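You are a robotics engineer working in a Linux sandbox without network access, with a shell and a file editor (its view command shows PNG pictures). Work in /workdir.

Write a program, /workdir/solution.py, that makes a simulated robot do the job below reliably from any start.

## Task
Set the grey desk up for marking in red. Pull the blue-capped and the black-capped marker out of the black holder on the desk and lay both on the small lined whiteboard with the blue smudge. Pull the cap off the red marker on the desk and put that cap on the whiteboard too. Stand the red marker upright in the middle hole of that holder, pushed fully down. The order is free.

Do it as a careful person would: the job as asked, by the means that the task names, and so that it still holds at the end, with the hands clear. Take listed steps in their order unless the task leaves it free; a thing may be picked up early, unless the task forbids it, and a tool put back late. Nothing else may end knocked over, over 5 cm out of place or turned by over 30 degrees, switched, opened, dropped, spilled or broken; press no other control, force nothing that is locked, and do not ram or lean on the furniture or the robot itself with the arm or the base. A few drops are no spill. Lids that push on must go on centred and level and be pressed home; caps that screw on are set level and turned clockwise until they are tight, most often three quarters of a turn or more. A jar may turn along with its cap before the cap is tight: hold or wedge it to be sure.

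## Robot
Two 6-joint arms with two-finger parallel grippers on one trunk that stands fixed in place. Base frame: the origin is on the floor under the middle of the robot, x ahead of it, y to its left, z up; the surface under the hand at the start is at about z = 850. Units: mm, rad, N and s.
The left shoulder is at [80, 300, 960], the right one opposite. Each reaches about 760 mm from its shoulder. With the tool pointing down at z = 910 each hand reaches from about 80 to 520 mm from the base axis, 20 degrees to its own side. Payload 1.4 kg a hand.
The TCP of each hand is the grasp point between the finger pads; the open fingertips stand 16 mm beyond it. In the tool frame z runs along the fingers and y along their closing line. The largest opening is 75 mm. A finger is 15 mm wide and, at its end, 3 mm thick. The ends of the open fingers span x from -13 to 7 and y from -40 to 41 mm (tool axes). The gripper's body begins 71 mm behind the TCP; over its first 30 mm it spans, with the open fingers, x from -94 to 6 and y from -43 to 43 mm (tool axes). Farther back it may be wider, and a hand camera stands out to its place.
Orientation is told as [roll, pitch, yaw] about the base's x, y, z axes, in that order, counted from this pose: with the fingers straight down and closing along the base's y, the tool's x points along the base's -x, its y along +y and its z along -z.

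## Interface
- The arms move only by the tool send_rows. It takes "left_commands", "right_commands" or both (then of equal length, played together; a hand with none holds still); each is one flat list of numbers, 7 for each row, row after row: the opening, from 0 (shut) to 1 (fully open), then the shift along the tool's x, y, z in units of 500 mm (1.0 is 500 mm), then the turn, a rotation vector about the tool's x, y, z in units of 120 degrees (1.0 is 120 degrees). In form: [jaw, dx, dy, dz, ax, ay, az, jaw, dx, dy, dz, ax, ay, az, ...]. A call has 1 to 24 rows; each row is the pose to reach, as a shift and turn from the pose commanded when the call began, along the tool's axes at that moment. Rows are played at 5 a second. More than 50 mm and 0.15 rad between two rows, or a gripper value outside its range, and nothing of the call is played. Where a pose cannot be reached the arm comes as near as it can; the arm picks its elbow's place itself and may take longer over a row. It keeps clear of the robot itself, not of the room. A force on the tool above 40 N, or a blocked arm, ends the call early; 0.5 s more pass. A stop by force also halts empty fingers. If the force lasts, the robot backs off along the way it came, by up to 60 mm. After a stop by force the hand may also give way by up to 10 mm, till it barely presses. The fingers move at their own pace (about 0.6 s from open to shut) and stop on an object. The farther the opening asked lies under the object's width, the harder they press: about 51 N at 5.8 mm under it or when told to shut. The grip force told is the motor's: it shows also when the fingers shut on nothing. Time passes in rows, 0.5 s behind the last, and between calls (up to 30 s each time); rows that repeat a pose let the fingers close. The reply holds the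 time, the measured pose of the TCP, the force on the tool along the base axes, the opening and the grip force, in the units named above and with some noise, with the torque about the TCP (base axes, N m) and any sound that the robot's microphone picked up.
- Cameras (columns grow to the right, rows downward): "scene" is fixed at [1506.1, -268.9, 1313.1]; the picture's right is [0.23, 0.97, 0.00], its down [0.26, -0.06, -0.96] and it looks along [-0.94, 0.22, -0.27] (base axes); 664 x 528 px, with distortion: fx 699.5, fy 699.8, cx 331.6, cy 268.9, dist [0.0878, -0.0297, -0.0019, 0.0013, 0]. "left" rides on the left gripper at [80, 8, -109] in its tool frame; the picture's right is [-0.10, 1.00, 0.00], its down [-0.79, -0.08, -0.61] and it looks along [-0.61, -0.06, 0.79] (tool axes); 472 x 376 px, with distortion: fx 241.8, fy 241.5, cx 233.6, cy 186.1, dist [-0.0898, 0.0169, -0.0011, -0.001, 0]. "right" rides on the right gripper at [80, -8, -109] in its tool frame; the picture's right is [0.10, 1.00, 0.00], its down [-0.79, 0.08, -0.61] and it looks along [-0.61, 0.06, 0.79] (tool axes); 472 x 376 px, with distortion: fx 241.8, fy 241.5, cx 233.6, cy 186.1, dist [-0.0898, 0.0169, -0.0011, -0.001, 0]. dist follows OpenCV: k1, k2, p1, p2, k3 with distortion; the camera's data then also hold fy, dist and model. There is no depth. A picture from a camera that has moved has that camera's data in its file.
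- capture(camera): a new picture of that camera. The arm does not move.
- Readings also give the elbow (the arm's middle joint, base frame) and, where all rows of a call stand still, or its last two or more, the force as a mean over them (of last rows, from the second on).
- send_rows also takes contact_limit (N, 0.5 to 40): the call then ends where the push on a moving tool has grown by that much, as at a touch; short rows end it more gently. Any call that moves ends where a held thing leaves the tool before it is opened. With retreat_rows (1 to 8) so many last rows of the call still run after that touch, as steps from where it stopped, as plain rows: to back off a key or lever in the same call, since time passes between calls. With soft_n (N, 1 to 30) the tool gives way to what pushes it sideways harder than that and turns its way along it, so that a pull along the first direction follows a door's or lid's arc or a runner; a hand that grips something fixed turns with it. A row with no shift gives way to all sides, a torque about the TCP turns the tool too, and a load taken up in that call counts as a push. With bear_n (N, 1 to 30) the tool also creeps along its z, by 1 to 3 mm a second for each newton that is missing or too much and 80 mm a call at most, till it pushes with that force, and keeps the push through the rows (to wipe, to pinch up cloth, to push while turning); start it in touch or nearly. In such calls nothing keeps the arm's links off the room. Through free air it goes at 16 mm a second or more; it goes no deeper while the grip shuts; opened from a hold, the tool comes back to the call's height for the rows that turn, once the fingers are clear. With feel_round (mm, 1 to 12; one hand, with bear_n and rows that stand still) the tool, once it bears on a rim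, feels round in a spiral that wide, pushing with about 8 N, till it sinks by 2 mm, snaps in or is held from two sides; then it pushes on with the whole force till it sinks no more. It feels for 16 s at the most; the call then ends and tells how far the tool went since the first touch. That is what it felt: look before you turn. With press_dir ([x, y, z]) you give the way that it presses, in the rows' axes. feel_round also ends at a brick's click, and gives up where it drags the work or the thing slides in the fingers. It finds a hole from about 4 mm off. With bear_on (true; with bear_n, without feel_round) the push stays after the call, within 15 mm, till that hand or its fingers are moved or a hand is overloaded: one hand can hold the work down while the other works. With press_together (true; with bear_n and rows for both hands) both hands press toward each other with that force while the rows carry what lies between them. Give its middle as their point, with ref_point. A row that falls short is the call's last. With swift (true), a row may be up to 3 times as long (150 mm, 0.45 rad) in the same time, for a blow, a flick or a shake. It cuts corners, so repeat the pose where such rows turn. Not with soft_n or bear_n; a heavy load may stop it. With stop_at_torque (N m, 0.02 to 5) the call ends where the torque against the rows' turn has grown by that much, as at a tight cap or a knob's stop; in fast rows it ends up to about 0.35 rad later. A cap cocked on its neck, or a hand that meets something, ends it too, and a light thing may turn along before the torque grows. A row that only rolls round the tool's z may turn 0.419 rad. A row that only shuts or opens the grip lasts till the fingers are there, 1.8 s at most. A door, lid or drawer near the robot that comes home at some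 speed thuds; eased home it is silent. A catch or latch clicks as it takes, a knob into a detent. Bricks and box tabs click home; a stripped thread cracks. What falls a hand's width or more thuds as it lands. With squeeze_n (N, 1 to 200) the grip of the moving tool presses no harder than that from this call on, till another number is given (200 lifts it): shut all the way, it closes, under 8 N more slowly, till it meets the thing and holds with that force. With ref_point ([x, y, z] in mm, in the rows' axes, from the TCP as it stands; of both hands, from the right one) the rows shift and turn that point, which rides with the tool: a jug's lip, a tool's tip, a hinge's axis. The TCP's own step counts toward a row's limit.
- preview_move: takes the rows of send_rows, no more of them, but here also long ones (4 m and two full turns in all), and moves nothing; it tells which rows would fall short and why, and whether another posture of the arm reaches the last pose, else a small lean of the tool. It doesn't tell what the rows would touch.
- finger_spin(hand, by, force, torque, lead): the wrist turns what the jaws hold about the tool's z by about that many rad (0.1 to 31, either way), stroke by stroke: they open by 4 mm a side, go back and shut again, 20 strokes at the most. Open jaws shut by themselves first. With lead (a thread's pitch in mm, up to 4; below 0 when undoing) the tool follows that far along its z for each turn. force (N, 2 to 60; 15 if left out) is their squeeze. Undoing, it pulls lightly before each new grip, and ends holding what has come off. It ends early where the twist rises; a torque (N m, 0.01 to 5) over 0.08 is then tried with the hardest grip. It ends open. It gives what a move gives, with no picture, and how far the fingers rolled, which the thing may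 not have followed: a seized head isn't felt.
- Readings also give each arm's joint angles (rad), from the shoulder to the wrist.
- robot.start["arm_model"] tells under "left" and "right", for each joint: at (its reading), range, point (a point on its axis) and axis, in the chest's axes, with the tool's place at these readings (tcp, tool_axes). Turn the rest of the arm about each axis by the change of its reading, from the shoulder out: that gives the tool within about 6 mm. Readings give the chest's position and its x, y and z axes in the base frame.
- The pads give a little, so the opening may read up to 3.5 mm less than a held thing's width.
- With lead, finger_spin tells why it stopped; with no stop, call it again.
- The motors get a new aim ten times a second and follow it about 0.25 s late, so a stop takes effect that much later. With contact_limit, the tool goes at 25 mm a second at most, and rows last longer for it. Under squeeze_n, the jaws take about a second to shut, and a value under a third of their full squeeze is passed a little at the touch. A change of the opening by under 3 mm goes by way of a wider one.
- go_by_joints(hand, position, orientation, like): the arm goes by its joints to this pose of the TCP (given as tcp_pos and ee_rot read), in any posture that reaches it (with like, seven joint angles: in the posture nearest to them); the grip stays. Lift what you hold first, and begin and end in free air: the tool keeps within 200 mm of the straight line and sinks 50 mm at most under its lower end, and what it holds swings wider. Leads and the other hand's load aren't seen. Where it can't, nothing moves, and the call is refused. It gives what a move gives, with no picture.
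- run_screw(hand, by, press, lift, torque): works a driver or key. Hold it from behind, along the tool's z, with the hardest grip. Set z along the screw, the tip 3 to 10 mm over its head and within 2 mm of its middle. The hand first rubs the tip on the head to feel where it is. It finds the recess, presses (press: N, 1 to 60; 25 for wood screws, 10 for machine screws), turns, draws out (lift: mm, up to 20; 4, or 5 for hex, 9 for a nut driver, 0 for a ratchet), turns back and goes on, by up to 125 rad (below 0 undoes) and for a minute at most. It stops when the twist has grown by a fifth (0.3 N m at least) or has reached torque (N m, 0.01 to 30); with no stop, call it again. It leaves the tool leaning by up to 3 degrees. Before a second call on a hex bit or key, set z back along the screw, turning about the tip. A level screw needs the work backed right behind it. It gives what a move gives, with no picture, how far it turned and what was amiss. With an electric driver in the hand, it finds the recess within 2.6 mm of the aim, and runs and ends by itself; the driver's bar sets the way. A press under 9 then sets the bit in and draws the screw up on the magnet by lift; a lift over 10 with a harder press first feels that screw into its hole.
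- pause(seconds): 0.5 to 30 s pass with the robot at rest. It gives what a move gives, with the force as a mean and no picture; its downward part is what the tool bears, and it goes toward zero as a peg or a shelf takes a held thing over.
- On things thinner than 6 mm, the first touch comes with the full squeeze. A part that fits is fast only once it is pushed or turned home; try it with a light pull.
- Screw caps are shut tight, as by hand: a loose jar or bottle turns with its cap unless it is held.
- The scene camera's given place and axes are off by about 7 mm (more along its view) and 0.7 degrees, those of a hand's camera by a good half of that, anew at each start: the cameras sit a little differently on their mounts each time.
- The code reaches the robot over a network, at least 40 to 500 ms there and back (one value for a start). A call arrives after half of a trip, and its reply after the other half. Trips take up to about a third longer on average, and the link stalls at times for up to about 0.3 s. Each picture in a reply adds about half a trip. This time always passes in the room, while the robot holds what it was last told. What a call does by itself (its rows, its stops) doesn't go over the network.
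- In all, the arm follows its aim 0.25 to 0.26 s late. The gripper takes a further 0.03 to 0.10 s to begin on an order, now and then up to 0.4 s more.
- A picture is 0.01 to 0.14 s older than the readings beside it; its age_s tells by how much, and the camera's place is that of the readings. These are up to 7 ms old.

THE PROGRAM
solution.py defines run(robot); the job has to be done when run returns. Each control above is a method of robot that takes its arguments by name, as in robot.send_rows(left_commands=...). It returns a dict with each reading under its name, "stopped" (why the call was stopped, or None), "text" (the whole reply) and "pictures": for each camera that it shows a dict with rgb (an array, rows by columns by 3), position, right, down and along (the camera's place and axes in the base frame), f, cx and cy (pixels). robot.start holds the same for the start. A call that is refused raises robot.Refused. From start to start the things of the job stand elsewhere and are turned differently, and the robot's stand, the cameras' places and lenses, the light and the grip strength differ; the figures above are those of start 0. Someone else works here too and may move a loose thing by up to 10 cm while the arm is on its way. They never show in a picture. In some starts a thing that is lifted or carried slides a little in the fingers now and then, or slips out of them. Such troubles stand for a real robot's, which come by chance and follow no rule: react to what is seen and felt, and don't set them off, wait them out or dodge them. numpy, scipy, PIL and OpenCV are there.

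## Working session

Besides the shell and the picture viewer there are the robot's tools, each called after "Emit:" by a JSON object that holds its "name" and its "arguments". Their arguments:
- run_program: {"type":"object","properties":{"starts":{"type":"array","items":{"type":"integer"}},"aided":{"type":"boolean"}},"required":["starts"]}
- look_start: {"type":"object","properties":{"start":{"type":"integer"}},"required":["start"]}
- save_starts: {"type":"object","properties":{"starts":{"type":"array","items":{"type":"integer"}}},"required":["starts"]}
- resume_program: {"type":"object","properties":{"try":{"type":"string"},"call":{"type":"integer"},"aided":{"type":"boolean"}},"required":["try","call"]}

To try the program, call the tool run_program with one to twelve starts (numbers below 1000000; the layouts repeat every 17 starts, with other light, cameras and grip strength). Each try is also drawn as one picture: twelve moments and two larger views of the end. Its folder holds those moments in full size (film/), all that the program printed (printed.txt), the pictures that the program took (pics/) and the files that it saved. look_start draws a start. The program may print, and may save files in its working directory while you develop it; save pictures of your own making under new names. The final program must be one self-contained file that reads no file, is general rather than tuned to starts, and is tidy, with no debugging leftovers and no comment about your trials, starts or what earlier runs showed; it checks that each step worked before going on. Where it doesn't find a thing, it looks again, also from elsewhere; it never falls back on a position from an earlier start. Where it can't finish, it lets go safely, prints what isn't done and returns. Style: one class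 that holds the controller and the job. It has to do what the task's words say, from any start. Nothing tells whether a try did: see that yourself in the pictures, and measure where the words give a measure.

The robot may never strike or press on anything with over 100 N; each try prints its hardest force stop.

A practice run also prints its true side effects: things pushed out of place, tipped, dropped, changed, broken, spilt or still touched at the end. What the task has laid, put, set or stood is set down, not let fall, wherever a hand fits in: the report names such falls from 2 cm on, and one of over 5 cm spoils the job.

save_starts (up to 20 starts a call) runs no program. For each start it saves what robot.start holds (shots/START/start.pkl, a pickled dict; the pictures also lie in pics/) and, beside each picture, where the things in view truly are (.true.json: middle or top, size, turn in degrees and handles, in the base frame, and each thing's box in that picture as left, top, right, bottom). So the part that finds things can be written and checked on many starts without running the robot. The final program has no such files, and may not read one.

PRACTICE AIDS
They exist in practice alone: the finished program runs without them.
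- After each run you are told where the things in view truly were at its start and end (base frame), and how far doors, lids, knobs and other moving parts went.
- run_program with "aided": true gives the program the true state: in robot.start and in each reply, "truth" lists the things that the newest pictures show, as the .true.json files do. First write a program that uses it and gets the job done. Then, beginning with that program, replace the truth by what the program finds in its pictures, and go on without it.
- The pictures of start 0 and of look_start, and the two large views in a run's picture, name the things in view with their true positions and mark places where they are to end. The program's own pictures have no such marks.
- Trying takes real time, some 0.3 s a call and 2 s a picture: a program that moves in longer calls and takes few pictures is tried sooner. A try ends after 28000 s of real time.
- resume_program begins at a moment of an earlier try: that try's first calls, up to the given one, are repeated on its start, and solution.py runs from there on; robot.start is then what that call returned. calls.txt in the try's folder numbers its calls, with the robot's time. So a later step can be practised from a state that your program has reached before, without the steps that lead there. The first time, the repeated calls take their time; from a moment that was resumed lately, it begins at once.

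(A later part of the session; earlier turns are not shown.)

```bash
    """The holder's pose in a view, within `reach` and `yaw` of `near`; None if it doesn't show there."""
    loose = 1.5 * view.tilt
    pose, mark = search(holder_score(view), near, [*reach, 12 + 2 * loose, loose, loose, yaw],
                        int(20000 + reach[0] * reach[1] * yaw / 50))
    reverse = pose[0] + 2 * HOLDER_BOX[:, 1].mean() * pose[1][:, 1], pose[1] * [-1, -1, 1]
    fits = [fit_edges([view], holder_outline, [start], level(start, HOLDER_TOP), [99, 99, 12, view.tilt, view.tilt, 30],
                      reaches=(5, 4, 3, 2.5, 2, 1.5, 1.5)) for start in [pose] + [reverse] * (yaw >= 90)]
    best = max(fits, key=lambda fit: fit.match)
    DEBUG.say('holder', mark, [f.match for f in fits], best.pose[0], bearing_of(best.pose[1][:, 0]))  # DBG
    return best.pose if mark > 0.6 and best.match > 0.42 else None


def see_board(view, near, reach, yaw):
    """The whiteboard's pose in a view, within `reach` and `yaw` of `near`; None if it doesn't show there."""
    loose = 1.5 * view.tilt
    pose, mark = search(board_score(view), near, [*reach, 12 + 2 * loose, loose, loose, yaw],
                        int(20000 + reach[0] * reach[1] * yaw / 50))
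    fit = fit_edges([view], board_outline, [pose], level(pose, BOARD_TOP), [99, 99, 12, view.tilt, view.tilt, 30],
                    reaches=(6, 4, 3, 2, 2))
    DEBUG.say('board', mark, fit.match, fit.pose[0], bearing_of(fit.pose[1][:, 0]))  # DBG
    return fit.pose if mark > 0.6 and fit.match > 0.35 else None


def board_margin(board, points):
    """How far the outermost of the points (..., m, 3) lies inside the whiteboard's rim."""
    return (BOARD_HALF - np.abs((points - board[0]) @ board[1])[..., :2]).min((-1, -2))


# ---------------------------------------------------------------- the controller and the job

class DeskSetter:
    """Moves the arms, keeps track of the things and does the job. A step that goes wrong raises RuntimeError."""

    def __init__(self, robot):
        self.robot, self.reading = robot, robot.start
        self.arms = {hand: make_arm(robot.start, hand) for hand in OTHER}
        self.gap = dict.fromkeys(OTHER, FULL_GAP)
        self.held, self.grip, self.mount = dict.fromkeys(OTHER), {}, {}
        self.parked = set()
        self.holder = self.board = None
        self.scene_shift = np.zeros(3)
        self.holes, self.laid, self.last_seen = {}, {}, {}
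        self.capped = True
        for hand in OTHER:
            self.forget_aim(hand)

    # ------------------------------------------------------------ moving

    def pose(self, hand):
        axes = Rotation.from_euler('xyz', self.reading[hand + '_ee_rot']).as_matrix() * [-1, 1, -1]
        return np.array(self.reading[hand + '_tcp_pos'], float), axes

    def joints(self, hand):
        return inverse(self.arms[hand], self.pose(hand), np.array(self.reading[hand + '_joint angles'])[JOINTS])[0]

    def forget_aim(self, hand):
        """Takes the arm to be aimed where it is. It rests at aim - bias - DEAD_BAND * drag."""
        arm = self.arms[hand]
        arm.aim, arm.bias, arm.drag = self.joints(hand), np.zeros(6), np.zeros(6)

    def play(self, paths):
        """Sends each hand's joint aims as rows, and checks that they ran and that nothing was dropped."""
        for first in range(0, max(map(len, paths.values())), 24):
            commands = {}
            for hand, path in paths.items():
                arm, aims = self.arms[hand], path[first:first + 24]
                (origin, axes, _), (origins, frames, _) = forward(arm, arm.aim), forward(arm, aims)
                rows = np.c_[np.full(len(aims), self.gap[hand] / FULL_GAP), (origins - origin) @ axes / 500,
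                             np.degrees(rotvec_of(axes.T @ frames)) / 120]
                commands[hand + '_commands'] = rows.ravel().tolist()
            self.reading = self.robot.send_rows(**commands)
            halted = self.reading['stopped'] or 'out of reach' in self.reading['text']
            for hand, path in paths.items():
                arm = self.arms[hand]
                self.parked.discard(hand)
                for aim in path[first:first + 24]:
                    arm.aim, arm.drag = aim, np.clip(arm.drag + (aim - arm.aim) / DEAD_BAND, -1, 1)
                if halted:
                    self.forget_aim(hand)
            self.check_held()
            if halted:
                raise RuntimeError(f'a move ended early ({self.reading["stopped"] or "out of reach"})')

    def check_held(self):
        lost = [hand for hand in OTHER if self.held[hand] and self.reading[hand + '_finger_gap'] < 5]
        names = ' and '.join(self.held[hand] for hand in lost)
        for hand in lost:
            self.last_seen[self.held[hand]], self.held[hand] = self.pose(hand)[0], None
        if lost:
            raise RuntimeError(f'{names} slipped out of the fingers')

    def follow(self, hand, path, loaded=False):
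        """Moves through these joint angles, aiming past each by the joints' dead band."""
        arm, aims = self.arms[hand], []
        drag, before = arm.drag, self.joints(hand)
        for joints in path:
            drag, before = np.clip(drag + (joints - before) / 0.001, -1, 1), joints
            aims.append(np.clip(joints + arm.bias + DEAD_BAND * drag, arm.low, arm.high))
        self.play({hand: self.spaced(hand, [arm.aim] + aims, 45, 0.14)})
        if not loaded:
            arm.bias = np.clip(arm.aim - self.joints(hand) - DEAD_BAND * arm.drag, -0.04, 0.04)

    def spaced(self, hand, path, shift, angle):
        """The path after its first point, filled in so that no step is longer than `shift` and `angle` (rad)."""
        steps = []
        for a, b in zip(path, path[1:]):
            origins, frames, _ = forward(self.arms[hand], np.linspace(a, b, 9))
            longest = max(np.linalg.norm(np.diff(origins, axis=0), axis=1).max() / shift,
                          np.linalg.norm(rotvec_of(frames[1:] @ np.swapaxes(frames[:-1], 1, 2)), axis=1).max() / angle)
            steps.extend(np.linspace(a, b, int(8 * longest) + 2)[1:])
        return np.array(steps)

    def steer(self, hand, goal, step=15.0, within=None, loaded=False):
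        """Moves the tool straight to a pose; with `within`, corrects until it rests that near."""
        for _ in range(3):
            origin, axes = self.pose(hand)
            swing = rotvec_of(goal[1] @ axes.T)
            count = int(max(np.linalg.norm(goal[0] - origin) / step, np.linalg.norm(swing) / 0.08)) + 1
            shares = np.linspace(0, 1, count + 1)[1:, None]
            path, misses = inverse(self.arms[hand], (origin + shares * (goal[0] - origin), turn(shares * swing) @ axes),
                                   self.joints(hand))
            if misses.max() > 25:
                raise RuntimeError(f'the {hand} hand cannot reach there')
            self.follow(hand, path, loaded)
            DEBUG.say('steer', hand, goal[0], 'err', self.pose(hand)[0] - goal[0], misses.max())  # DBG
            if within is None or np.linalg.norm(self.pose(hand)[0] - goal[0]) < within:
                break

    def travel(self, hand, goal):
        """Moves the tool to a pose by the joints, on the shortest of many routes that keeps clear of things."""
        arm, start = self.arms[hand], self.joints(hand)
        end, miss = inverse(arm, goal)
        if miss > 25:
            raise RuntimeError(f'the {hand} hand cannot reach there')
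        random = np.random.default_rng(0)
        detours = random.normal(size=(150, 1, 6)) * [0.15, 0.3, 0.3, 0.3, 0.1, 0] * np.linspace(0, 1.3, 150)[:, None, None]
        shares = np.linspace(0, 1, 21)[:, None]
        bulge = np.sin(np.pi * shares) ** random.uniform(0.5, 1.5, (150, 1, 1))
        routes = np.clip(start + shares * (end - start) + detours * bulge, arm.low, arm.high)
        origins, frames, _ = forward(arm, routes)
        desk, things = self.clearance(hand, origins, frames)
        length = np.linalg.norm(np.diff(origins, axis=1), axis=2).sum(1) + 100 * np.abs(detours).sum((1, 2))
        crowding = np.maximum(30 - desk, 0) ** 2 + 2 * np.maximum(35 - things, 0) ** 2
        best = np.argmin(length + 0.5 * crowding.sum(1))
        count = len(self.spaced(hand, [start, end], 28, 0.11)) + int(np.abs(detours[best]).sum() * 6) + 1
        eased = np.linspace(0, 1, count + 1)[1:]
        eased -= np.sin(2 * np.pi * eased) / (2 * np.pi) * 0.3
        self.follow(hand, np.stack([np.interp(eased, shares[:, 0], joint) for joint in routes[best].T], 1))
        DEBUG.say('travel', hand, goal[0], 'err', self.pose(hand)[0] - goal[0], 'route', best, desk[best].min(), things[best].min())  # DBG

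    def touch_down(self, hand, most):
        """Lowers the tool in short steps until it no longer follows; tells whether that was within `most`."""
        origin, axes = self.pose(hand)
        for depth in np.arange(4, most + 4, 4):
            self.steer(hand, (origin - depth * UP, axes), step=3, loaded=True)
            if self.pose(hand)[0][2] > origin[2] - depth + 4.5:
                return True
        return False

    def pushing(self, hand, force):
        """How far the joints must be aimed past where they are for the tool to push with this force."""
        return force @ forward(self.arms[hand], self.joints(hand))[2][:3] / STIFFNESS

    def set_gap(self, hand, gap):
        if gap > 0:
            self.held[hand] = None
        if gap != self.gap[hand]:
            self.gap[hand], parked = gap, self.parked & {hand}
            self.play({hand: np.tile(self.arms[hand].aim, (2, 1))})
            self.parked |= parked

    def seize(self, hand, thing, grip):
        self.set_gap(hand, 0)
        gap = self.reading[hand + '_finger_gap']
        if not 7 < gap < 16:
            self.set_gap(hand, 35)
            raise RuntimeError(f'the fingers missed {thing} (gap {gap:.0f} mm)')
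        self.held[hand], self.grip[hand] = thing, grip

    # ------------------------------------------------------------ planning

    def body(self, hand):
        """Points on the hand and on what it holds, in the tool frame."""
        finger = np.vstack([FINGER, FINGER_ROOT, (FINGER[0] + FINGER[1]) / 2]) + [0, max(self.gap[hand], 12) / 2, 0]
        load = [placed(spine(self.held[hand]), *self.grip[hand])] if self.held[hand] else []
        return np.vstack([finger, finger * [1, -1, 1], PALM, WRIST_AND_CAMERA] + load)

    def clearance(self, hand, origins, frames, ignore=None):
        """How far the hand at these poses is above the desk, and from the holder, its markers and the other hand."""
        points = placed(self.body(hand), origins, frames)
        other = placed(self.body(OTHER[hand]), *self.pose(OTHER[hand]))
        squares = (points ** 2).sum(-1)[..., None] - 2 * points @ other.T + (other ** 2).sum(1)
        gaps = [np.sqrt(np.maximum(squares.min(-1), 0)) - 15]
        if self.holder is not None:
            local = (points - self.holder[0]) @ self.holder[1]
            pens = [np.array([[-8, y - 8, 0], [8, y + 8, CAP[1] - HOLE_DEPTH]])
                    for thing, y in self.holes.items() if thing != ignore]
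            for box in [HOLDER_BOX] + pens:
                beyond = np.maximum(box[0] - local, local - box[1])
                gaps.append(np.linalg.norm(np.maximum(beyond, 0), axis=-1) + np.minimum(beyond.max(-1), 0))
        return points[..., 2].min(-1) - BOARD_TOP, np.min(gaps, 0).min(-1)

    def choose(self, hand, poses, cost, stand_offs=((0, 0),), room=20.0, ignore=None):
        """Which of the tool poses is best, given its cost, reach and room at each stand-off; None if none will do."""
        arm, cost = self.arms[hand], np.array(cost, float)
        for back, rise in stand_offs:
            pose = stood_off(poses, back, rise)
            joints, misses = inverse(arm, pose)
            spare = np.minimum(joints - arm.low - [0, 0, 0.25, 0, 0, 0], arm.high - joints).min(1)
            desk, things = self.clearance(hand, *pose, ignore)
            cost += 300 * np.maximum(0.15 - spare, 0) + 2 * np.maximum(room - things, 0)
            cost[(misses > 1) | (spare < 0.02) | (things < 2) | (desk < -15)] = np.inf
        return int(np.argmin(cost)) if np.isfinite(cost).any() else None

    def bearing(self, hand, points):
        return bearing_of(points - self.arms[hand].points[0])

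    def park(self, hand):
        if hand not in self.parked:
            side = np.sign(self.arms[hand].points[0][1])
            spots = np.array(list(product((440.0, 400, 350), (300 * side, 350 * side), DESK + np.array([130, 180, 230]))))
            frames = np.tile(facing(direction(0, 35), -UP), (len(spots), 1, 1))
            best = self.choose(hand, (spots, frames), np.abs(spots - spots[0]).sum(1) / 5, room=70) or 0
            self.travel(hand, (spots[best], frames[best]))
            self.parked.add(hand)

    def aim_camera(self, hand, spot, distance, dips, swings=(0, -20, 20, -40, 40), aim=17):
        """Turns the hand's camera on a spot, `aim` off the fingers' line; tells whether it could."""
        dip, swing = np.array(list(product(dips, swings)), float).T
        bearing = self.bearing(hand, spot) + swing
        frames = facing(direction(bearing, dip + aim), direction(bearing, dip + aim + 90))
        origins = spot - distance * direction(bearing, dip) - frames @ self.mount[hand][0]
        best = self.choose(hand, (origins, frames), np.abs(dip - dips[0]) + np.abs(swing - swings[0]) / 2, room=45)
        if best is not None:
            self.travel(hand, (origins[best], frames[best]))
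        return best is not None

    # ------------------------------------------------------------ looking

    def calibrate(self, hand):
        """Finds where the hand's camera truly sits from the outline of the open fingers."""
        picture, fits = self.reading['pictures'][hand], []
        for attempt in range(2):
            if attempt:
                self.steer(hand, stood_off(self.pose(hand), 0, 30))
                picture = self.robot.capture(camera=hand)['pictures'][hand]
            view, nominal = in_frame(make_view(picture), *self.pose(hand)), (np.zeros(3), np.eye(3))
            fit = fit_edges([view], finger_outline, [nominal], nominal, [4, 3, 4, 0.3, 0.3, 0.3],
                            reaches=(16, 12, 8, 5, 3, 2, 1.5))
            fits.append((fit.match, in_frame(view, *fit.pose)))
            if fit.match > 0.55:
                break
        view = max(fits, key=lambda entry: entry[0])[1]
        self.mount[hand] = view.eye, view.axes
        DEBUG.say('mount', hand, view.eye, fit.match)  # DBG

    def look(self, camera):
        """A new view from a camera, told in the base frame."""
        view = make_view(self.robot.capture(camera=camera)['pictures'][camera])
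        if camera == 'scene':
            return in_frame(view, -self.scene_shift, np.eye(3))
        (view.eye, view.axes), view.pivot, view.tilt = self.mount[camera], np.zeros(3), 3.5
        hide_gripper(view, self.reading[camera + '_finger_gap'])
        origin, axes = self.pose(camera)
        return in_frame(view, -origin @ axes, axes.T)

    def survey(self, first):
        """Yields (spot, view) from the empty hands over the desk, beginning at a spot and going outward."""
        first = np.r_[first[:2], DESK]
        grid = [np.array(spot) for spot in product((430.0, 600), (-330, -110, 110, 330), [DESK])]
        for i, spot in enumerate([first] + sorted(grid, key=lambda spot: np.linalg.norm(spot - first))):
            nearer = 'left' if spot[1] > 0 else 'right'
            for hand in [hand for hand in (nearer, OTHER[nearer]) if not self.held[hand]][:2 if i == 0 else 1]:
                self.park(OTHER[hand])
                self.set_gap(hand, FULL_GAP)
                if self.aim_camera(hand, spot, 320, (62, 54, 46, 38, 70)):
                    yield spot, self.look(hand)

    def locate(self, see, known, height, name):
        """Finds the holder or the whiteboard: where it was, anywhere in the scene, then with the hands' cameras."""
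        middle = (np.array([520.0, 0, height]), np.eye(3) if known is None else known[1])
        scene = self.look('scene')
        pose = (known and see(scene, known, (25, 25), 8)) or see(scene, middle, (250, 430), 90)
        views = self.survey((known or middle)[0])
        while pose is None:
            spot, view = next(views, (None, None))
            if view is None:
                raise RuntimeError(f'the {name} was not found')
            pose = see(view, (np.r_[spot[:2], height], middle[1]), (160, 220), 90)
        return level(pose, height), pose

    def find_holder(self):
        self.holder, seen = self.locate(see_holder, self.holder, HOLDER_TOP, 'holder')
        return seen

    def find_board(self):
        self.board = self.locate(see_board, self.board, BOARD_TOP, 'whiteboard')[0]

    def model(self, thing, standing=False):
        """The colour of a thing and which parts of a marker show on it."""
        if thing == 'cap':
            return 'red', ['cap']
        return thing, ['plug'] * (not standing) + ['barrel', 'neck' if thing == 'red' and not self.capped else 'cap']

    def in_hole(self, y, holder=None):
        origin, axes = holder or self.holder
        return origin + axes @ [0, y, MIDDLE - HOLE_DEPTH], axes

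    def find_standing(self, thing):
        """Notes in which hole of the holder a marker stands, if in any."""
        def views():
            yield self.holder[0], self.look('scene')
            if thing not in self.last_seen:
                yield from self.survey(self.holder[0])

        for _, (_, view) in zip(range(3), views()):
            holder = see_holder(view, self.holder, (35, 35), 10)
            if holder:
                score = marker_score(view, *self.model(thing, standing=True))
                marks = {y: search(score, self.in_hole(y, holder), [6, 6, 5, 5, 5, 0], 2000)[1]
                         for y in (-HOLE_PITCH, 0.0, HOLE_PITCH)}
                DEBUG.say('standing', thing, list(marks.values()))  # DBG
                if max(marks.values()) > 0.65:
                    self.holes[thing] = max(marks, key=marks.get)
                    return
        self.holes.pop(thing, None)

    def see_lying(self, view, thing, spot, reach):
        """The pose of a marker or the cap that lies within `reach` of a spot, or None."""
        model, flat = self.model(thing), facing(direction(0), UP)
        pose, mark = search(marker_score(view, *model), (np.r_[spot[:2], DESK + 9], flat), [*reach, 22, 6, 6, 180],
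                            int(15 * reach[0] * reach[1]))
        prior = np.r_[pose[0][:2], DESK + 9], facing(unit(pose[1][:, 2] * [1, 1, 0]), UP)
        fit = fit_edges([view], marker_outline(*model), [pose], prior, [99, 99, 6, 2, 2, 30], slack=view.tilt)
        DEBUG.say('lying', thing, mark, fit.match, fit.pose[0], fit.pose[1][:, 2])  # DBG
        return fit if mark > 0.75 and fit.match > 0.35 else None

    def find_lying(self, thing):
        """Looks over the desk for a thing; gives its pose and whether it lies well on the whiteboard."""
        near = self.last_seen.get(thing, self.holder[0] - 70 * direction(0))
        for spot, view in self.survey(near):
            fit = self.see_lying(view, thing, spot, (180, 240))
            if fit:
                self.last_seen[thing] = fit.pose[0]
                over = thing != 'red' and self.board and board_margin(self.board, fit.pose[0][None]) > -40
                board = over and see_board(view, self.board, (50, 50), 12)
                return fit.pose, bool(board) and board_margin(board, placed(spine(thing), *fit.seen[0])) > 3
        raise RuntimeError(f'{thing} was not found')

    def check_grip(self, hand):
        """Looks how the held thing sits in the fingers now."""
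        view, model = in_frame(self.look(hand), *self.pose(hand)), self.model(self.held[hand])
        known = self.grip[hand][0] * [1, 0, 1], facing(unit(self.grip[hand][1][:, 2] * [1, 0, 1]), UP)
        pose, mark = search(marker_score(view, *model), known, [30, 1, 12, 0, 30, 1.5])
        fit = fit_edges([view], marker_outline(*model), [pose], known, [20, 0.7, 6, 1, 12, 1])
        DEBUG.say('grip', self.held[hand], mark, fit.match, fit.pose[0], fit.pose[1][:, 2], 'was', known[0], known[1][:, 2])  # DBG
        if mark > 0.55 and fit.match > 0.3:
            self.grip[hand] = fit.pose

    def close_in(self, hand, model, pose, heading, grip, stand_offs, spread, sigma):
        """Brings the open fingers round a marker, with a look at each stand-off.

        Gives the marker's pose and the tool's pose for the grip.
        """
        views, starts, prior, skew = [], [], pose, np.eye(3)
        goal = hand_pose(grip, pose[0], pose[1][:, 2], heading)
        for back, rise in stand_offs:
            if views:
                self.steer(hand, stood_off(goal, back, rise))
            else:
                self.travel(hand, stood_off(goal, back, rise))
            view = self.look(hand)
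            expected = view.pivot + skew @ (pose[0] - view.pivot), skew @ pose[1]
            start, mark = search(marker_score(view, *model), expected, [14, 14, 10, 6, 6, 6] if views else spread)
            views, starts = views + [view], starts + [start]
            fit = fit_edges(views, marker_outline(*model), starts, prior, sigma, slack=view.tilt)
            DEBUG.say('close_in', model[0], mark, fit.match, fit.pose[0], fit.pose[1][:, 2], 'skew', np.degrees(rotvec_of(fit.skew)))  # DBG
            if mark < 0.65 or fit.match < 0.25:
                raise RuntimeError(f'{model[0]} is not where it was seen')
            pose, skew, starts = fit.pose, fit.skew, fit.seen
            origin, axes = hand_pose(grip, pose[0], pose[1][:, 2], heading)
            goal = origin, skew @ axes
        return pose, goal

    # ------------------------------------------------------------ taking and laying

    def pull(self, thing, hands):
        """Pulls a marker straight up out of the holder, gripping it from the side."""
        grip, stand_offs = grip_at(15, 5, 5), ((100, 65), (45, 0), (0, 0))
        pose = self.in_hole(self.holes[thing])
        swings = np.arange(-60, 61, 10.0)
        for hand in hands:
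            self.park(OTHER[hand])
            self.set_gap(hand, 42)
            headings = direction(self.bearing(hand, pose[0]) + swings)
            best = self.choose(hand, hand_pose(grip, pose[0], UP, headings), np.abs(swings) / 2,
                               stand_offs + ((0, 55),), ignore=thing)
            if best is not None:
                break
        else:
            raise RuntimeError(f'no hand reaches {thing} in the holder')
        seen, goal = self.close_in(hand, self.model(thing, standing=True), pose, headings[best], grip, stand_offs,
                                   [45, 45, 22, 7, 7, 0], [40, 40, 7, 1.5, 1.5, 1])
        self.steer(hand, goal, within=2)
        self.seize(hand, thing, grip)
        shift = (seen[0] - pose[0]) * [1, 1, 0]
        self.scene_shift, self.holder = self.scene_shift + shift, (self.holder[0] + shift, self.holder[1])
        self.last_seen[thing] = seen[0]
        del self.holes[thing]
        self.steer(hand, stood_off(self.pose(hand), 0, HOLE_DEPTH + 25), step=8)
        self.steer(hand, stood_off(self.pose(hand), 60))
        return hand

    def plan_pick(self, hand, thing, pose, ways, leans):
        """The grip, heading and axis with which a hand can pick a lying thing up, or None."""
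        options = list(product(ways, leans, np.arange(-36, 37, 4.0)))
        grips = [grip_at(0 if thing == 'cap' else 5, 10, lean) for _, lean, _ in options]
        axes = [way * pose[1][:, 2] for way, _, _ in options]
        headings = [from_above(axis, roll) for axis, (_, _, roll) in zip(axes, options)]
        poses = [hand_pose(grip, pose[0], axis, heading) for grip, axis, heading in zip(grips, axes, headings)]
        cost = [roll ** 2 / 15 + abs(lean - leans[0]) / 2 + 10 * (way < 0) for way, lean, roll in options]
        best = self.choose(hand, tuple(map(np.array, zip(*poses))), cost, ((0, 0), (40, 0)), room=18)
        return None if best is None else (grips[best], headings[best], options[best][0])

    def pick(self, hand, thing, pose, plan):
        """Picks a lying thing up from above, with the fingertips down on the surface."""
        grip, heading, way = plan
        self.park(OTHER[hand])
        self.set_gap(hand, 30)
        reverse = np.diag([-1.0, -1, 1])
        wanted = grip if way > 0 else (grip[0], facing(-grip[1][:, 2], UP))
        self.steer_above = None
        seen, goal = self.close_in(hand, self.model(thing), pose, heading, wanted, ((45, 0), (12, 0)),
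                                   [30, 30, 20, 8, 8, 15], [40, 40, 8, 2, 2, 30])
        self.steer(hand, stood_off(goal, 7), within=2)
        self.set_gap(hand, 21)
        self.touch_down(hand, 20)
        self.seize(hand, thing, wanted)
        self.last_seen[thing] = seen[0]
        self.steer(hand, stood_off(self.pose(hand), 35))
        return hand

    def take(self, thing, pose, hands):
        """Picks a lying thing up with the first of these hands that can, either way round."""
        for hand in hands:
            plan = None if self.held[hand] else self.plan_pick(hand, thing, pose, (1, -1), (5, 15, 25, -5))
            if plan:
                return self.pick(hand, thing, pose, plan)
        raise RuntimeError(f'no free hand reaches {thing}')

    def plan_lay(self, hand, spots, cost_of):
        """The best reachable way to lay the held thing at one of the spots: (its pose, the tool's pose) or None."""
        picks, bearings, rolls = np.array(list(product(range(len(spots)), range(0, 360, 10), range(-24, 25, 8)))).T
        origins, axes = spots[picks], direction(bearings)
        tool = hand_pose(self.grip[hand], origins, axes, from_above(axes, rolls))
        now, shoulder = self.pose(hand), self.arms[hand].points[0]
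        outward = unit((tool[0] - shoulder) * [1, 1, 0])
        stretch = ((tool[0] - shoulder) * outward).sum(1) - 300 * (tool[1][:, :, 2] * outward).sum(1)
        twist = angle_between(tool[1][:, :, 0], -outward)
        cost = (cost_of(placed(spine(self.held[hand]), origins, facing(axes, UP))) + rolls ** 2 / 20 + twist / 10 +
                np.maximum(stretch - 415, 0) + np.maximum(twist - 100, 0) + np.maximum(390 - tool[0][:, 0], 0) / 2)
        if now[1][2, 2] < -0.8:
            cost += np.linalg.norm(tool[0] - now[0], axis=1) / 5 + angle_between(tool[1][:, :, 0], now[1][:, 0]) / 5
        order = np.argsort(cost)
        for batch in (order[:150], order[150:6000:20]):
            best = self.choose(hand, (tool[0][batch], tool[1][batch]), cost[batch], ((0, 0), (0, 35)), room=30)
            if best is not None:
                best = batch[best]
                return (origins[best], facing(axes[best], UP)), (tool[0][best], tool[1][best])
        return None

    def plan_on_board(self, hand):
        others = [placed(points, *self.board) for points in self.laid.values()]

        def cost_of(points):
            margin, apart = board_margin(self.board, points), np.full(len(points), np.inf)
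            for other in others:
                apart = np.minimum(apart, np.linalg.norm(points[:, :, None] - other, axis=-1).min((1, 2)))
            cost = (2 * np.maximum(50 - margin, 0) + 2 * np.maximum(48 - apart, 0) +
                    np.linalg.norm(points.mean(1) - self.board[0], axis=1) / 10)
            return np.where((margin > 18) & (apart > 28), cost, np.inf)

        grid = np.array(list(product(np.arange(-105, 106, 15.0), np.arange(-75, 76, 15.0), [CAP_R])))
        return self.plan_lay(hand, placed(grid, *self.board), cost_of)

    def plan_on_desk(self, hand):
        """A place between the arms, with the tail where the right hand wants it."""
        def cost_of(points):
            middle, axis = points.mean(1), points[:, -1] - points[:, 0]
            wanted = np.array([420, 30 if hand == 'right' and self.held[hand] != 'red' else -40, DESK])
            return np.linalg.norm(middle - wanted, axis=1) / 3 + angle_between(axis, direction(45)) / 2

        grid = np.array(list(product(np.arange(400, 481, 20.0), np.arange(-260, 141, 20.0), [DESK + CAP_R])))
        return self.plan_lay(hand, grid, cost_of)

    def lay(self, hand, on_board):
        """Lays the held thing down flat, on the whiteboard if asked and within reach; tells whether it lies there."""
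        thing = self.held[hand]
        self.park(OTHER[hand])
        for _ in range(4):
            if on_board:
                self.find_board()
            self.check_grip(hand)
            plan = self.plan_on_board(hand) if on_board else None
            pose, goal = plan or self.plan_on_desk(hand) or (None, None)
            if goal is None:
                raise RuntimeError(f'there is no room to lay {thing} down')
            origin, axes = self.pose(hand)
            if np.linalg.norm(origin - goal[0]) < 55 and np.linalg.norm(rotvec_of(axes.T @ goal[1])) < 0.25:
                break
            self.travel(hand, stood_off(goal, 0, 35))
        self.steer(hand, stood_off(goal, 0, 14))
        if not self.touch_down(hand, 44):
            raise RuntimeError(f'{thing} did not touch down')
        self.set_gap(hand, 24)
        self.last_seen[thing] = pose[0]
        if plan:
            self.laid[thing] = (placed(spine(thing), *pose) - self.board[0]) @ self.board[1]
        self.steer(hand, stood_off(self.pose(hand), 35))
        return bool(plan)

    # ------------------------------------------------------------ the steps of the job

    def hand_with(self, thing):
        return next((hand for hand in OTHER if self.held[hand] == thing), None)

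    def put_on_board(self, thing):
        for _ in range(3):
            hand = self.hand_with(thing)
            if hand is None:
                self.find_holder()
                if thing != 'cap' and thing not in self.holes:
                    self.find_standing(thing)
                if thing in self.holes:
                    hand = self.pull(thing, [hand for hand in OTHER if not self.held[hand]])
                else:
                    self.find_board()
                    pose, on_board = self.find_lying(thing)
                    if on_board:
                        self.laid[thing] = (placed(spine(thing), *pose) - self.board[0]) @ self.board[1]
                        return
                    hand = self.take(thing, pose, ('left', 'right'))
            if self.lay(hand, on_board=True):
                return
        raise RuntimeError(f'no hand brings {thing} to the whiteboard')

    def red_grip_is_good(self):
        origin, axis = self.grip['right'][0], self.grip['right'][1][:, 2]
        along = MIDDLE - origin[0] / axis[0]
        return axis[0] < 0 and 60 < along < 94 and 0 < np.degrees(np.arcsin(-axis[2])) < 35

    def hold_red(self):
        """Gets the red marker into the right hand with its tail on the camera's side, laying it down anew if need be."""
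        for _ in range(4):
            hand = self.hand_with('red')
            if hand:
                self.check_grip(hand)
                if hand == 'right' and self.red_grip_is_good():
                    return
                self.lay(hand, on_board=False)
            self.find_holder()
            pose = self.find_lying('red')[0]
            plan = self.plan_pick('right', 'red', pose, [1], (12, 20, 6))
            if plan:
                self.pick('right', 'red', pose, plan)
            else:
                self.take('red', pose, ('right', 'left'))
        raise RuntimeError('the red marker does not sit well in the right hand')

    def uncap(self):
        """The right hand holds the red marker upright and the left one pulls the cap off it."""
        self.hold_red()
        self.park('left')
        self.set_gap('left', 36)
        spots = np.array(list(product((450.0, 410, 370), (0, -60, 60), (DESK + 190, DESK + 240))))
        poses = hand_pose(self.grip['right'], spots, UP, np.tile(direction(70), (len(spots), 1)))
        best = self.choose('right', poses, np.abs(spots - spots[0]).sum(1) / 4, ((0, 0), (0, -80)), room=50) or 0
        self.travel('right', (poses[0][best], poses[1][best]))
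        self.check_grip('right')
        origin, axes = self.pose('right')
        pose = origin + axes @ self.grip['right'][0], axes @ self.grip['right'][1]
        _, goal = self.close_in('left', self.model('red'), pose, direction(-65), grip_at(53, 6, 5),
                                ((100, -35), (45, 0), (0, 0)), [30, 30, 25, 9, 9, 0], [15, 15, 15, 4, 4, 1])
        self.steer('left', goal, within=2)
        self.seize('left', 'cap', grip_at(2, 6, 5))
        try:
            self.pull_apart(pose[1][:, 2])
        except RuntimeError:
            self.sort_out_red()
            raise
        self.capped = False
        self.steer('left', stood_off(self.pose('left'), 70))

    def pull_apart(self, axis):
        """Pulls the hands apart along the marker, harder and harder, until the cap comes off."""
        def apart():
            return (self.pose('left')[0] - self.pose('right')[0]) @ axis

        aims = {hand: self.arms[hand].aim for hand in OTHER}
        per_newton = {'left': self.pushing('left', axis), 'right': self.pushing('right', -axis)}
        before = apart()
        for force in np.arange(4, 27, 2):
            self.play({hand: np.linspace(self.arms[hand].aim, aims[hand] + force * per_newton[hand], 4)[1:]
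                       for hand in OTHER})
            DEBUG.say('pull', force, apart() - before)  # DBG
            if apart() > before + 45 or ('pop' in self.reading['text'] and apart() > before + 20):
                return
        self.play({hand: np.linspace(self.arms[hand].aim, aims[hand], 13)[1:] for hand in OTHER})
        raise RuntimeError('the cap does not come off')

    def sort_out_red(self):
        """After a pull that went wrong, looks whether the cap is off and which hand has what."""
        if self.held['left'] and self.held['right']:
            self.set_gap('left', 36)
            return
        hand = 'left' if self.held['left'] else 'right'
        if self.held[hand]:
            view = in_frame(self.look(hand), *self.pose(hand))
            whole = grip_at(53, 6, 5) if hand == 'left' else self.grip[hand]
            rest = (self.grip[hand], ['cap']) if hand == 'left' else (whole, ['plug', 'barrel', 'neck'])
            marks = [search(marker_score(view, 'red', parts), grip, [25, 1, 12, 0, 25, 1.5])[1]
                     for grip, parts in ((whole, ['barrel', 'cap']), rest)]
            self.capped = marks[0] > 0.7 or (hand == 'right' and marks[0] > marks[1])
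            if self.capped:
                self.held[hand], self.grip[hand] = 'red', whole
                self.last_seen.pop('cap', None)

    def sight_red(self, expected, spread, standing=False):
        """The red marker's tail and axis about the middle hole, from the left hand's and the scene's camera."""
        views, model = [], self.model('red', standing)
        for camera in ('scene', 'left'):
            view = self.look(camera)
            holder = see_holder(view, self.holder, (30, 30), 10)
            if holder:
                views.append(in_frame(view, *holder))
            elif camera == 'left':
                raise RuntimeError('the left hand does not see the holder')
        origin, axes = self.holder
        prior = (expected - origin) @ axes + MIDDLE * UP, np.eye(3)
        scores = [marker_score(view, *model) for view in views]
        pose, mark = search(lambda *poses: np.mean([score(*poses) for score in scores], 0), prior,
                            [spread, spread, spread, 9, 9, 0], 40000)
        fit = fit_edges(views, marker_outline(*model), [pose] * len(views), prior, [30, 30, 30, 6, 6, 1])
        axis = fit.pose[1][:, 2]
        DEBUG.say('sight', len(views), mark, fit.match, 'tail', axes @ (fit.pose[0] - MIDDLE * axis), 'axis', axes @ axis, 'c66', axes @ (fit.pose[0] - 5 * axis))  # DBG
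        if mark < 0.6 or fit.match < 0.3:
            raise RuntimeError('the red marker does not show at the holder')
        return axes @ (fit.pose[0] - MIDDLE * axis), axes @ axis

    def watch_holder(self, attempt):
        """Sets the left hand's camera beside the holder, looking across the right hand's line."""
        self.set_gap('left', FULL_GAP)
        swings = np.roll([-15, -30, 0, 15], -attempt)
        if not self.aim_camera('left', self.holder[0], 280 + 20 * (attempt % 3), (34, 28, 40), swings, aim=19):
            if not self.aim_camera('left', self.holder[0], 380, (30, 24, 36), swings, aim=19):
                raise RuntimeError('the left hand cannot see the holder')

    def stand_red(self, attempt):
        """Brings the red marker's tail over the middle hole by sight, lowers it in and pushes it down."""
        self.hold_red()
        self.find_holder()
        swings = np.arange(-50, 51, 10.0)
        poses = hand_pose(self.grip['right'], self.holder[0] + MIDDLE * UP, UP,
                          direction(self.bearing('right', self.holder[0]) + swings))
        self.park('left')
        best = self.choose('right', poses, np.abs(swings) / 2, ((0, 40), (0, 12)), room=10)
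        if best is None:
            raise RuntimeError('the right hand cannot reach the holder')
        self.travel('right', (poses[0][best] + 40 * UP, poses[1][best]))
        self.watch_holder(attempt)
        tail = self.grip['right'][0] - MIDDLE * self.grip['right'][1][:, 2]

        def tail_at(pose):
            return pose[0] + pose[1] @ tail

        def line_up(expected, spread):
            """The tool's pose that has the marker upright with its tail in the hole's mouth."""
            offset, axis = self.sight_red(self.holder[0] + expected, spread)
            pose = self.pose('right')
            axes = turn(np.cross(axis, UP) * (angle_between(axis, UP) > 1.2)) @ pose[1]
            return tail_at(pose) - offset - axes @ tail, axes

        def off(seat):
            return tail_at(self.pose('right')) - tail_at(seat)

        seat = line_up(tail_at(self.pose('right')) - self.holder[0], 30)
        for _ in range(5):
            self.steer('right', stood_off(seat, 0, 17), step=8)
            seat = line_up(off(seat), 15)
            for height in (11, 7, 4, 3.3, 2.6, 2):
                self.steer('right', stood_off(seat, 0, height), step=3)
                if height <= 4 and np.linalg.norm(off(seat)[:2]) < 0.9:
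                    break
            self.steer('right', stood_off(seat, 0, -7), step=2.5, loaded=True)
            DEBUG.say('entered', off(seat))  # DBG
            if off(seat)[2] < -3.5:
                break
        else:
            raise RuntimeError('the red marker does not go into the hole')
        self.steer('right', stood_off(seat, 0, 10 - HOLE_DEPTH), step=4, loaded=True)
        self.touch_down('right', 20)
        arm, rest = self.arms['right'], self.joints('right')
        self.play({'right': np.linspace(arm.aim, rest + arm.bias + DEAD_BAND * arm.drag + self.pushing('right', -5 * UP), 4)})
        self.play({'right': np.linspace(arm.aim, rest + arm.bias, 4)})
        offset, _ = self.sight_red(self.holder[0] + off(seat), 10, standing=True)
        if offset[2] > 6 - HOLE_DEPTH:
            raise RuntimeError('the red marker does not go fully down')
        self.set_gap('right', 34)
        self.holes['red'] = 0.0
        self.steer('right', stood_off(self.pose('right'), 60, 5))

    def red_stands(self):
        offset, axis = self.sight_red(self.holder[0] - HOLE_DEPTH * UP, 12, standing=True)
        return offset[2] < 3 - HOLE_DEPTH and np.linalg.norm(offset[:2]) < 8 and angle_between(axis, UP) < 10

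    def check_board(self):
        """Looks at the whiteboard and forgets each thing that does not lie on it."""
        self.find_board()
        unseen = set(self.laid)
        for _, (_, view) in zip(range(2), self.survey(self.board[0])):
            board = see_board(view, self.board, (50, 50), 12)
            for thing in sorted(unseen) if board else []:
                fit = self.see_lying(view, thing, board[0], (150, 150))
                if fit and board_margin(board, placed(spine(thing), *fit.seen[0])) > 3:
                    unseen.remove(thing)
            if not unseen:
                break
        for thing in unseen:
            del self.laid[thing]

    def undone(self):
        steps = [(f'lay {thing} on the whiteboard', thing not in self.laid) for thing in ('blue', 'black')]
        steps += [('pull the cap off red', self.capped), ('lay the cap on the whiteboard', 'cap' not in self.laid),
                  ('stand red in the middle hole', 'red' not in self.holes)]
        return [name for name, open_ in steps if open_]

    def back_off(self):
        """Takes the hands away from whatever they were near: up with a load, back without."""
        for hand in OTHER:
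            if hand not in self.parked:
                try:
                    if self.held[hand]:
                        self.steer(hand, stood_off(self.pose(hand), 0, 40), step=8)
                    else:
                        self.steer(hand, stood_off(self.pose(hand), 50, 10))
                except (RuntimeError, self.robot.Refused) as trouble:
                    print(f'Backing off: {trouble}.')

    def attempt(self, step, *args):
        try:
            DEBUG.say('=====', step.__name__, *args)  # DBG
            step(*args)
        except (RuntimeError, self.robot.Refused) as trouble:
            print(f'Trying again: {trouble}.')
            self.back_off()

    def run(self):
        for hand in OTHER:
            self.calibrate(hand)
        self.attempt(self.find_holder)
        for thing in ('blue', 'black'):
            self.attempt(self.find_standing, thing)
        for attempt in range(8):
            for thing in ('blue', 'black'):
                for _ in range(3):
                    if thing not in self.laid and not self.held['left']:
                        self.attempt(self.put_on_board, thing)
            if self.capped:
                self.attempt(self.uncap)
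            if not self.capped and 'cap' not in self.laid:
                self.attempt(self.put_on_board, 'cap')
            if not self.capped and 'red' not in self.holes:
                self.attempt(self.stand_red, attempt)
                if 'red' in self.holes:
                    DEBUG.say('stands', self.red_stands())  # DBG
            if not self.undone():
                self.attempt(self.check_board)
            if not self.undone():
                break
        for hand in OTHER:
            self.attempt(self.park, hand)
        print('Not done: ' + '; '.join(self.undone()) + '.' if self.undone() else 'The desk is set up.')


def run(robot):
    DeskSetter(robot).run()
E
cat > tail.py <<'E'


# ======================================================= development harness
import pickle as _pk, time as _tm, os as _os, traceback as _tb
np.set_printoptions(precision=2, suppress=True, linewidth=200)
class _Debug:
    n = 0; draw = None; rob = None
    def say(s, *a):
        print('[%d]' % s.n, *[('%.2f' % x if isinstance(x, (float, np.floating)) else np.round(x, 2) if isinstance(x, list) else x) for x in a])
    def fit(s, views, outline, poses, seen, match):
        if s.draw: s.draw(s.n, views, outline, poses, seen, match)
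DEBUG = _Debug()
class _Proxy:
    def __init__(s, r):
        s.r = r; s.start = r.start; s.Refused = r.Refused; s.log = [('start', {}, r.start)]; s.prev = {}; s.t0 = _tm.time()
        s.truth(r.start)
    def truth(s, o):
        names = ('blue marker', 'black marker', 'red marker', 'desk marker holder', 'lap whiteboard', 'marker cap')
        T = [t for t in o.get('truth') or [] if t['name'] in names and 'centre' in t]
        for t in T:
            key = (t['name'], tuple(t['centre']))
            if t['name'] == 'marker cap' and any(u['name'].endswith('marker') and 50 < np.linalg.norm(np.subtract(u['centre'], t['centre'])) < 60 for u in T): continue
            old = s.prev.get(t['name'])
            if old is None or np.linalg.norm(np.subtract(old, t['centre'])) > 1.9:
                print('        T', t['name'], t['centre'], 'yaw', t['yaw'], 'tilt', t['tilt']); s.prev[t['name']] = t['centre']
    def __getattr__(s, name):
        def call(**k):
            o = getattr(s.r, name)(**k); s.log.append((name, k, o)); DEBUG.n = len(s.log) - 1
            for l in o['text'].split('\n'):
                if l and not l.startswith(('left_', 'right_', 'chest', 't:', 'taken')) and 'joints allow' not in l: print('   !! [%d]' % DEBUG.n, l[:300])
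            s.truth(o)
            if len(s.log) > 900: raise SystemError('too many calls')
            return o
        return call
def run(robot):
    p = _Proxy(robot)
    try: DeskSetter(p).run()
    except Exception: print(_tb.format_exc())
    finally:
        print('calls', len(p.log), 'pictures', sum(n == 'capture' for n, k, o in p.log), 'real s', round(_tm.time() - p.t0), 'cpu', round(_tm.process_time()))
        if not getattr(robot, 'replay', False): _pk.dump(p.log, open('log.pkl', 'wb'))
E
cat > build.sh <<'E'
#!/bin/bash
# build.sh dev | final
cd /workdir/dev
if [ "$1" = final ]; then grep -v '# DBG$' core.py > ../solution.py; else cat core.py tail.py > ../solution.py; fi
python3 -m py_compile ../solution.py && wc -l ../solution.py; rm -rf ../__pycache__
E
chmod +x build.sh; ./build.sh dev; python3 -m pyflakes core.py 2>&1 | head
```

```text
1289 ../solution.py
python3.13: No module named pyflakes
```

```bash
cd /workdir; ls; ls dev runs; wc -l dev/core.py dev/tail.py; cat dev/build.sh; cat dev/tail.py
```

```text
dev
pics
runs
shots
solution.py
start0
dev:
an1.py
an2.py
an3.py
base0.py
base1.py
build.sh
core.py
draw.py
e1.py
e2.py
e3.py
e4.py
fing.py
kin.py
logs.py
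mont.py
t1.py
t10.py
t11.py
t2.py
t3.py
t4.py
t5.py
t6.py
t7.py
t8.py
t9.py
tail.py
v1.py
vis0.py

runs:
002_start4
003_start4
004_start4
005_start4
006_start4
007_start4
 1248 dev/core.py
   41 dev/tail.py
 1289 total
#!/bin/bash
# build.sh dev | final
cd /workdir/dev
if [ "$1" = final ]; then grep -v '# DBG$' core.py > ../solution.py; else cat core.py tail.py > ../solution.py; fi
python3 -m py_compile ../solution.py && wc -l ../solution.py; rm -rf ../__pycache__


# ======================================================= development harness
import pickle as _pk, time as _tm, os as _os, traceback as _tb
np.set_printoptions(precision=2, suppress=True, linewidth=200)
class _Debug:
    n = 0; draw = None; rob = None
    def say(s, *a):
        print('[%d]' % s.n, *[('%.2f' % x if isinstance(x, (float, np.floating)) else np.round(x, 2) if isinstance(x, list) else x) for x in a])
    def fit(s, views, outline, poses, seen, match):
        if s.draw: s.draw(s.n, views, outline, poses, seen, match)
DEBUG = _Debug()
class _Proxy:
    def __init__(s, r):
        s.r = r; s.start = r.start; s.Refused = r.Refused; s.log = [('start', {}, r.start)]; s.prev = {}; s.t0 = _tm.time()
        s.truth(r.start)
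    def truth(s, o):
        names = ('blue marker', 'black marker', 'red marker', 'desk marker holder', 'lap whiteboard', 'marker cap')
        T = [t for t in o.get('truth') or [] if t['name'] in names and 'centre' in t]
        for t in T:
            key = (t['name'], tuple(t['centre']))
            if t['name'] == 'marker cap' and any(u['name'].endswith('marker') and 50 < np.linalg.norm(np.subtract(u['centre'], t['centre'])) < 60 for u in T): continue
            old = s.prev.get(t['name'])
            if old is None or np.linalg.norm(np.subtract(old, t['centre'])) > 1.9:
                print('        T', t['name'], t['centre'], 'yaw', t['yaw'], 'tilt', t['tilt']); s.prev[t['name']] = t['centre']
    def __getattr__(s, name):
        def call(**k):
            o = getattr(s.r, name)(**k); s.log.append((name, k, o)); DEBUG.n = len(s.log) - 1
            for l in o['text'].split('\n'):
                if l and not l.startswith(('left_', 'right_', 'chest', 't:', 'taken')) and 'joints allow' not in l: print('   !! [%d]' % DEBUG.n, l[:300])
            s.truth(o)
            if len(s.log) > 900: raise SystemError('too many calls')
            return o
        return call
def run(robot):
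    p = _Proxy(robot)
    try: DeskSetter(p).run()
    except Exception: print(_tb.format_exc())
    finally:
        print('calls', len(p.log), 'pictures', sum(n == 'capture' for n, k, o in p.log), 'real s', round(_tm.time() - p.t0), 'cpu', round(_tm.process_time()))
        if not getattr(robot, 'replay', False): _pk.dump(p.log, open('log.pkl', 'wb'))
```

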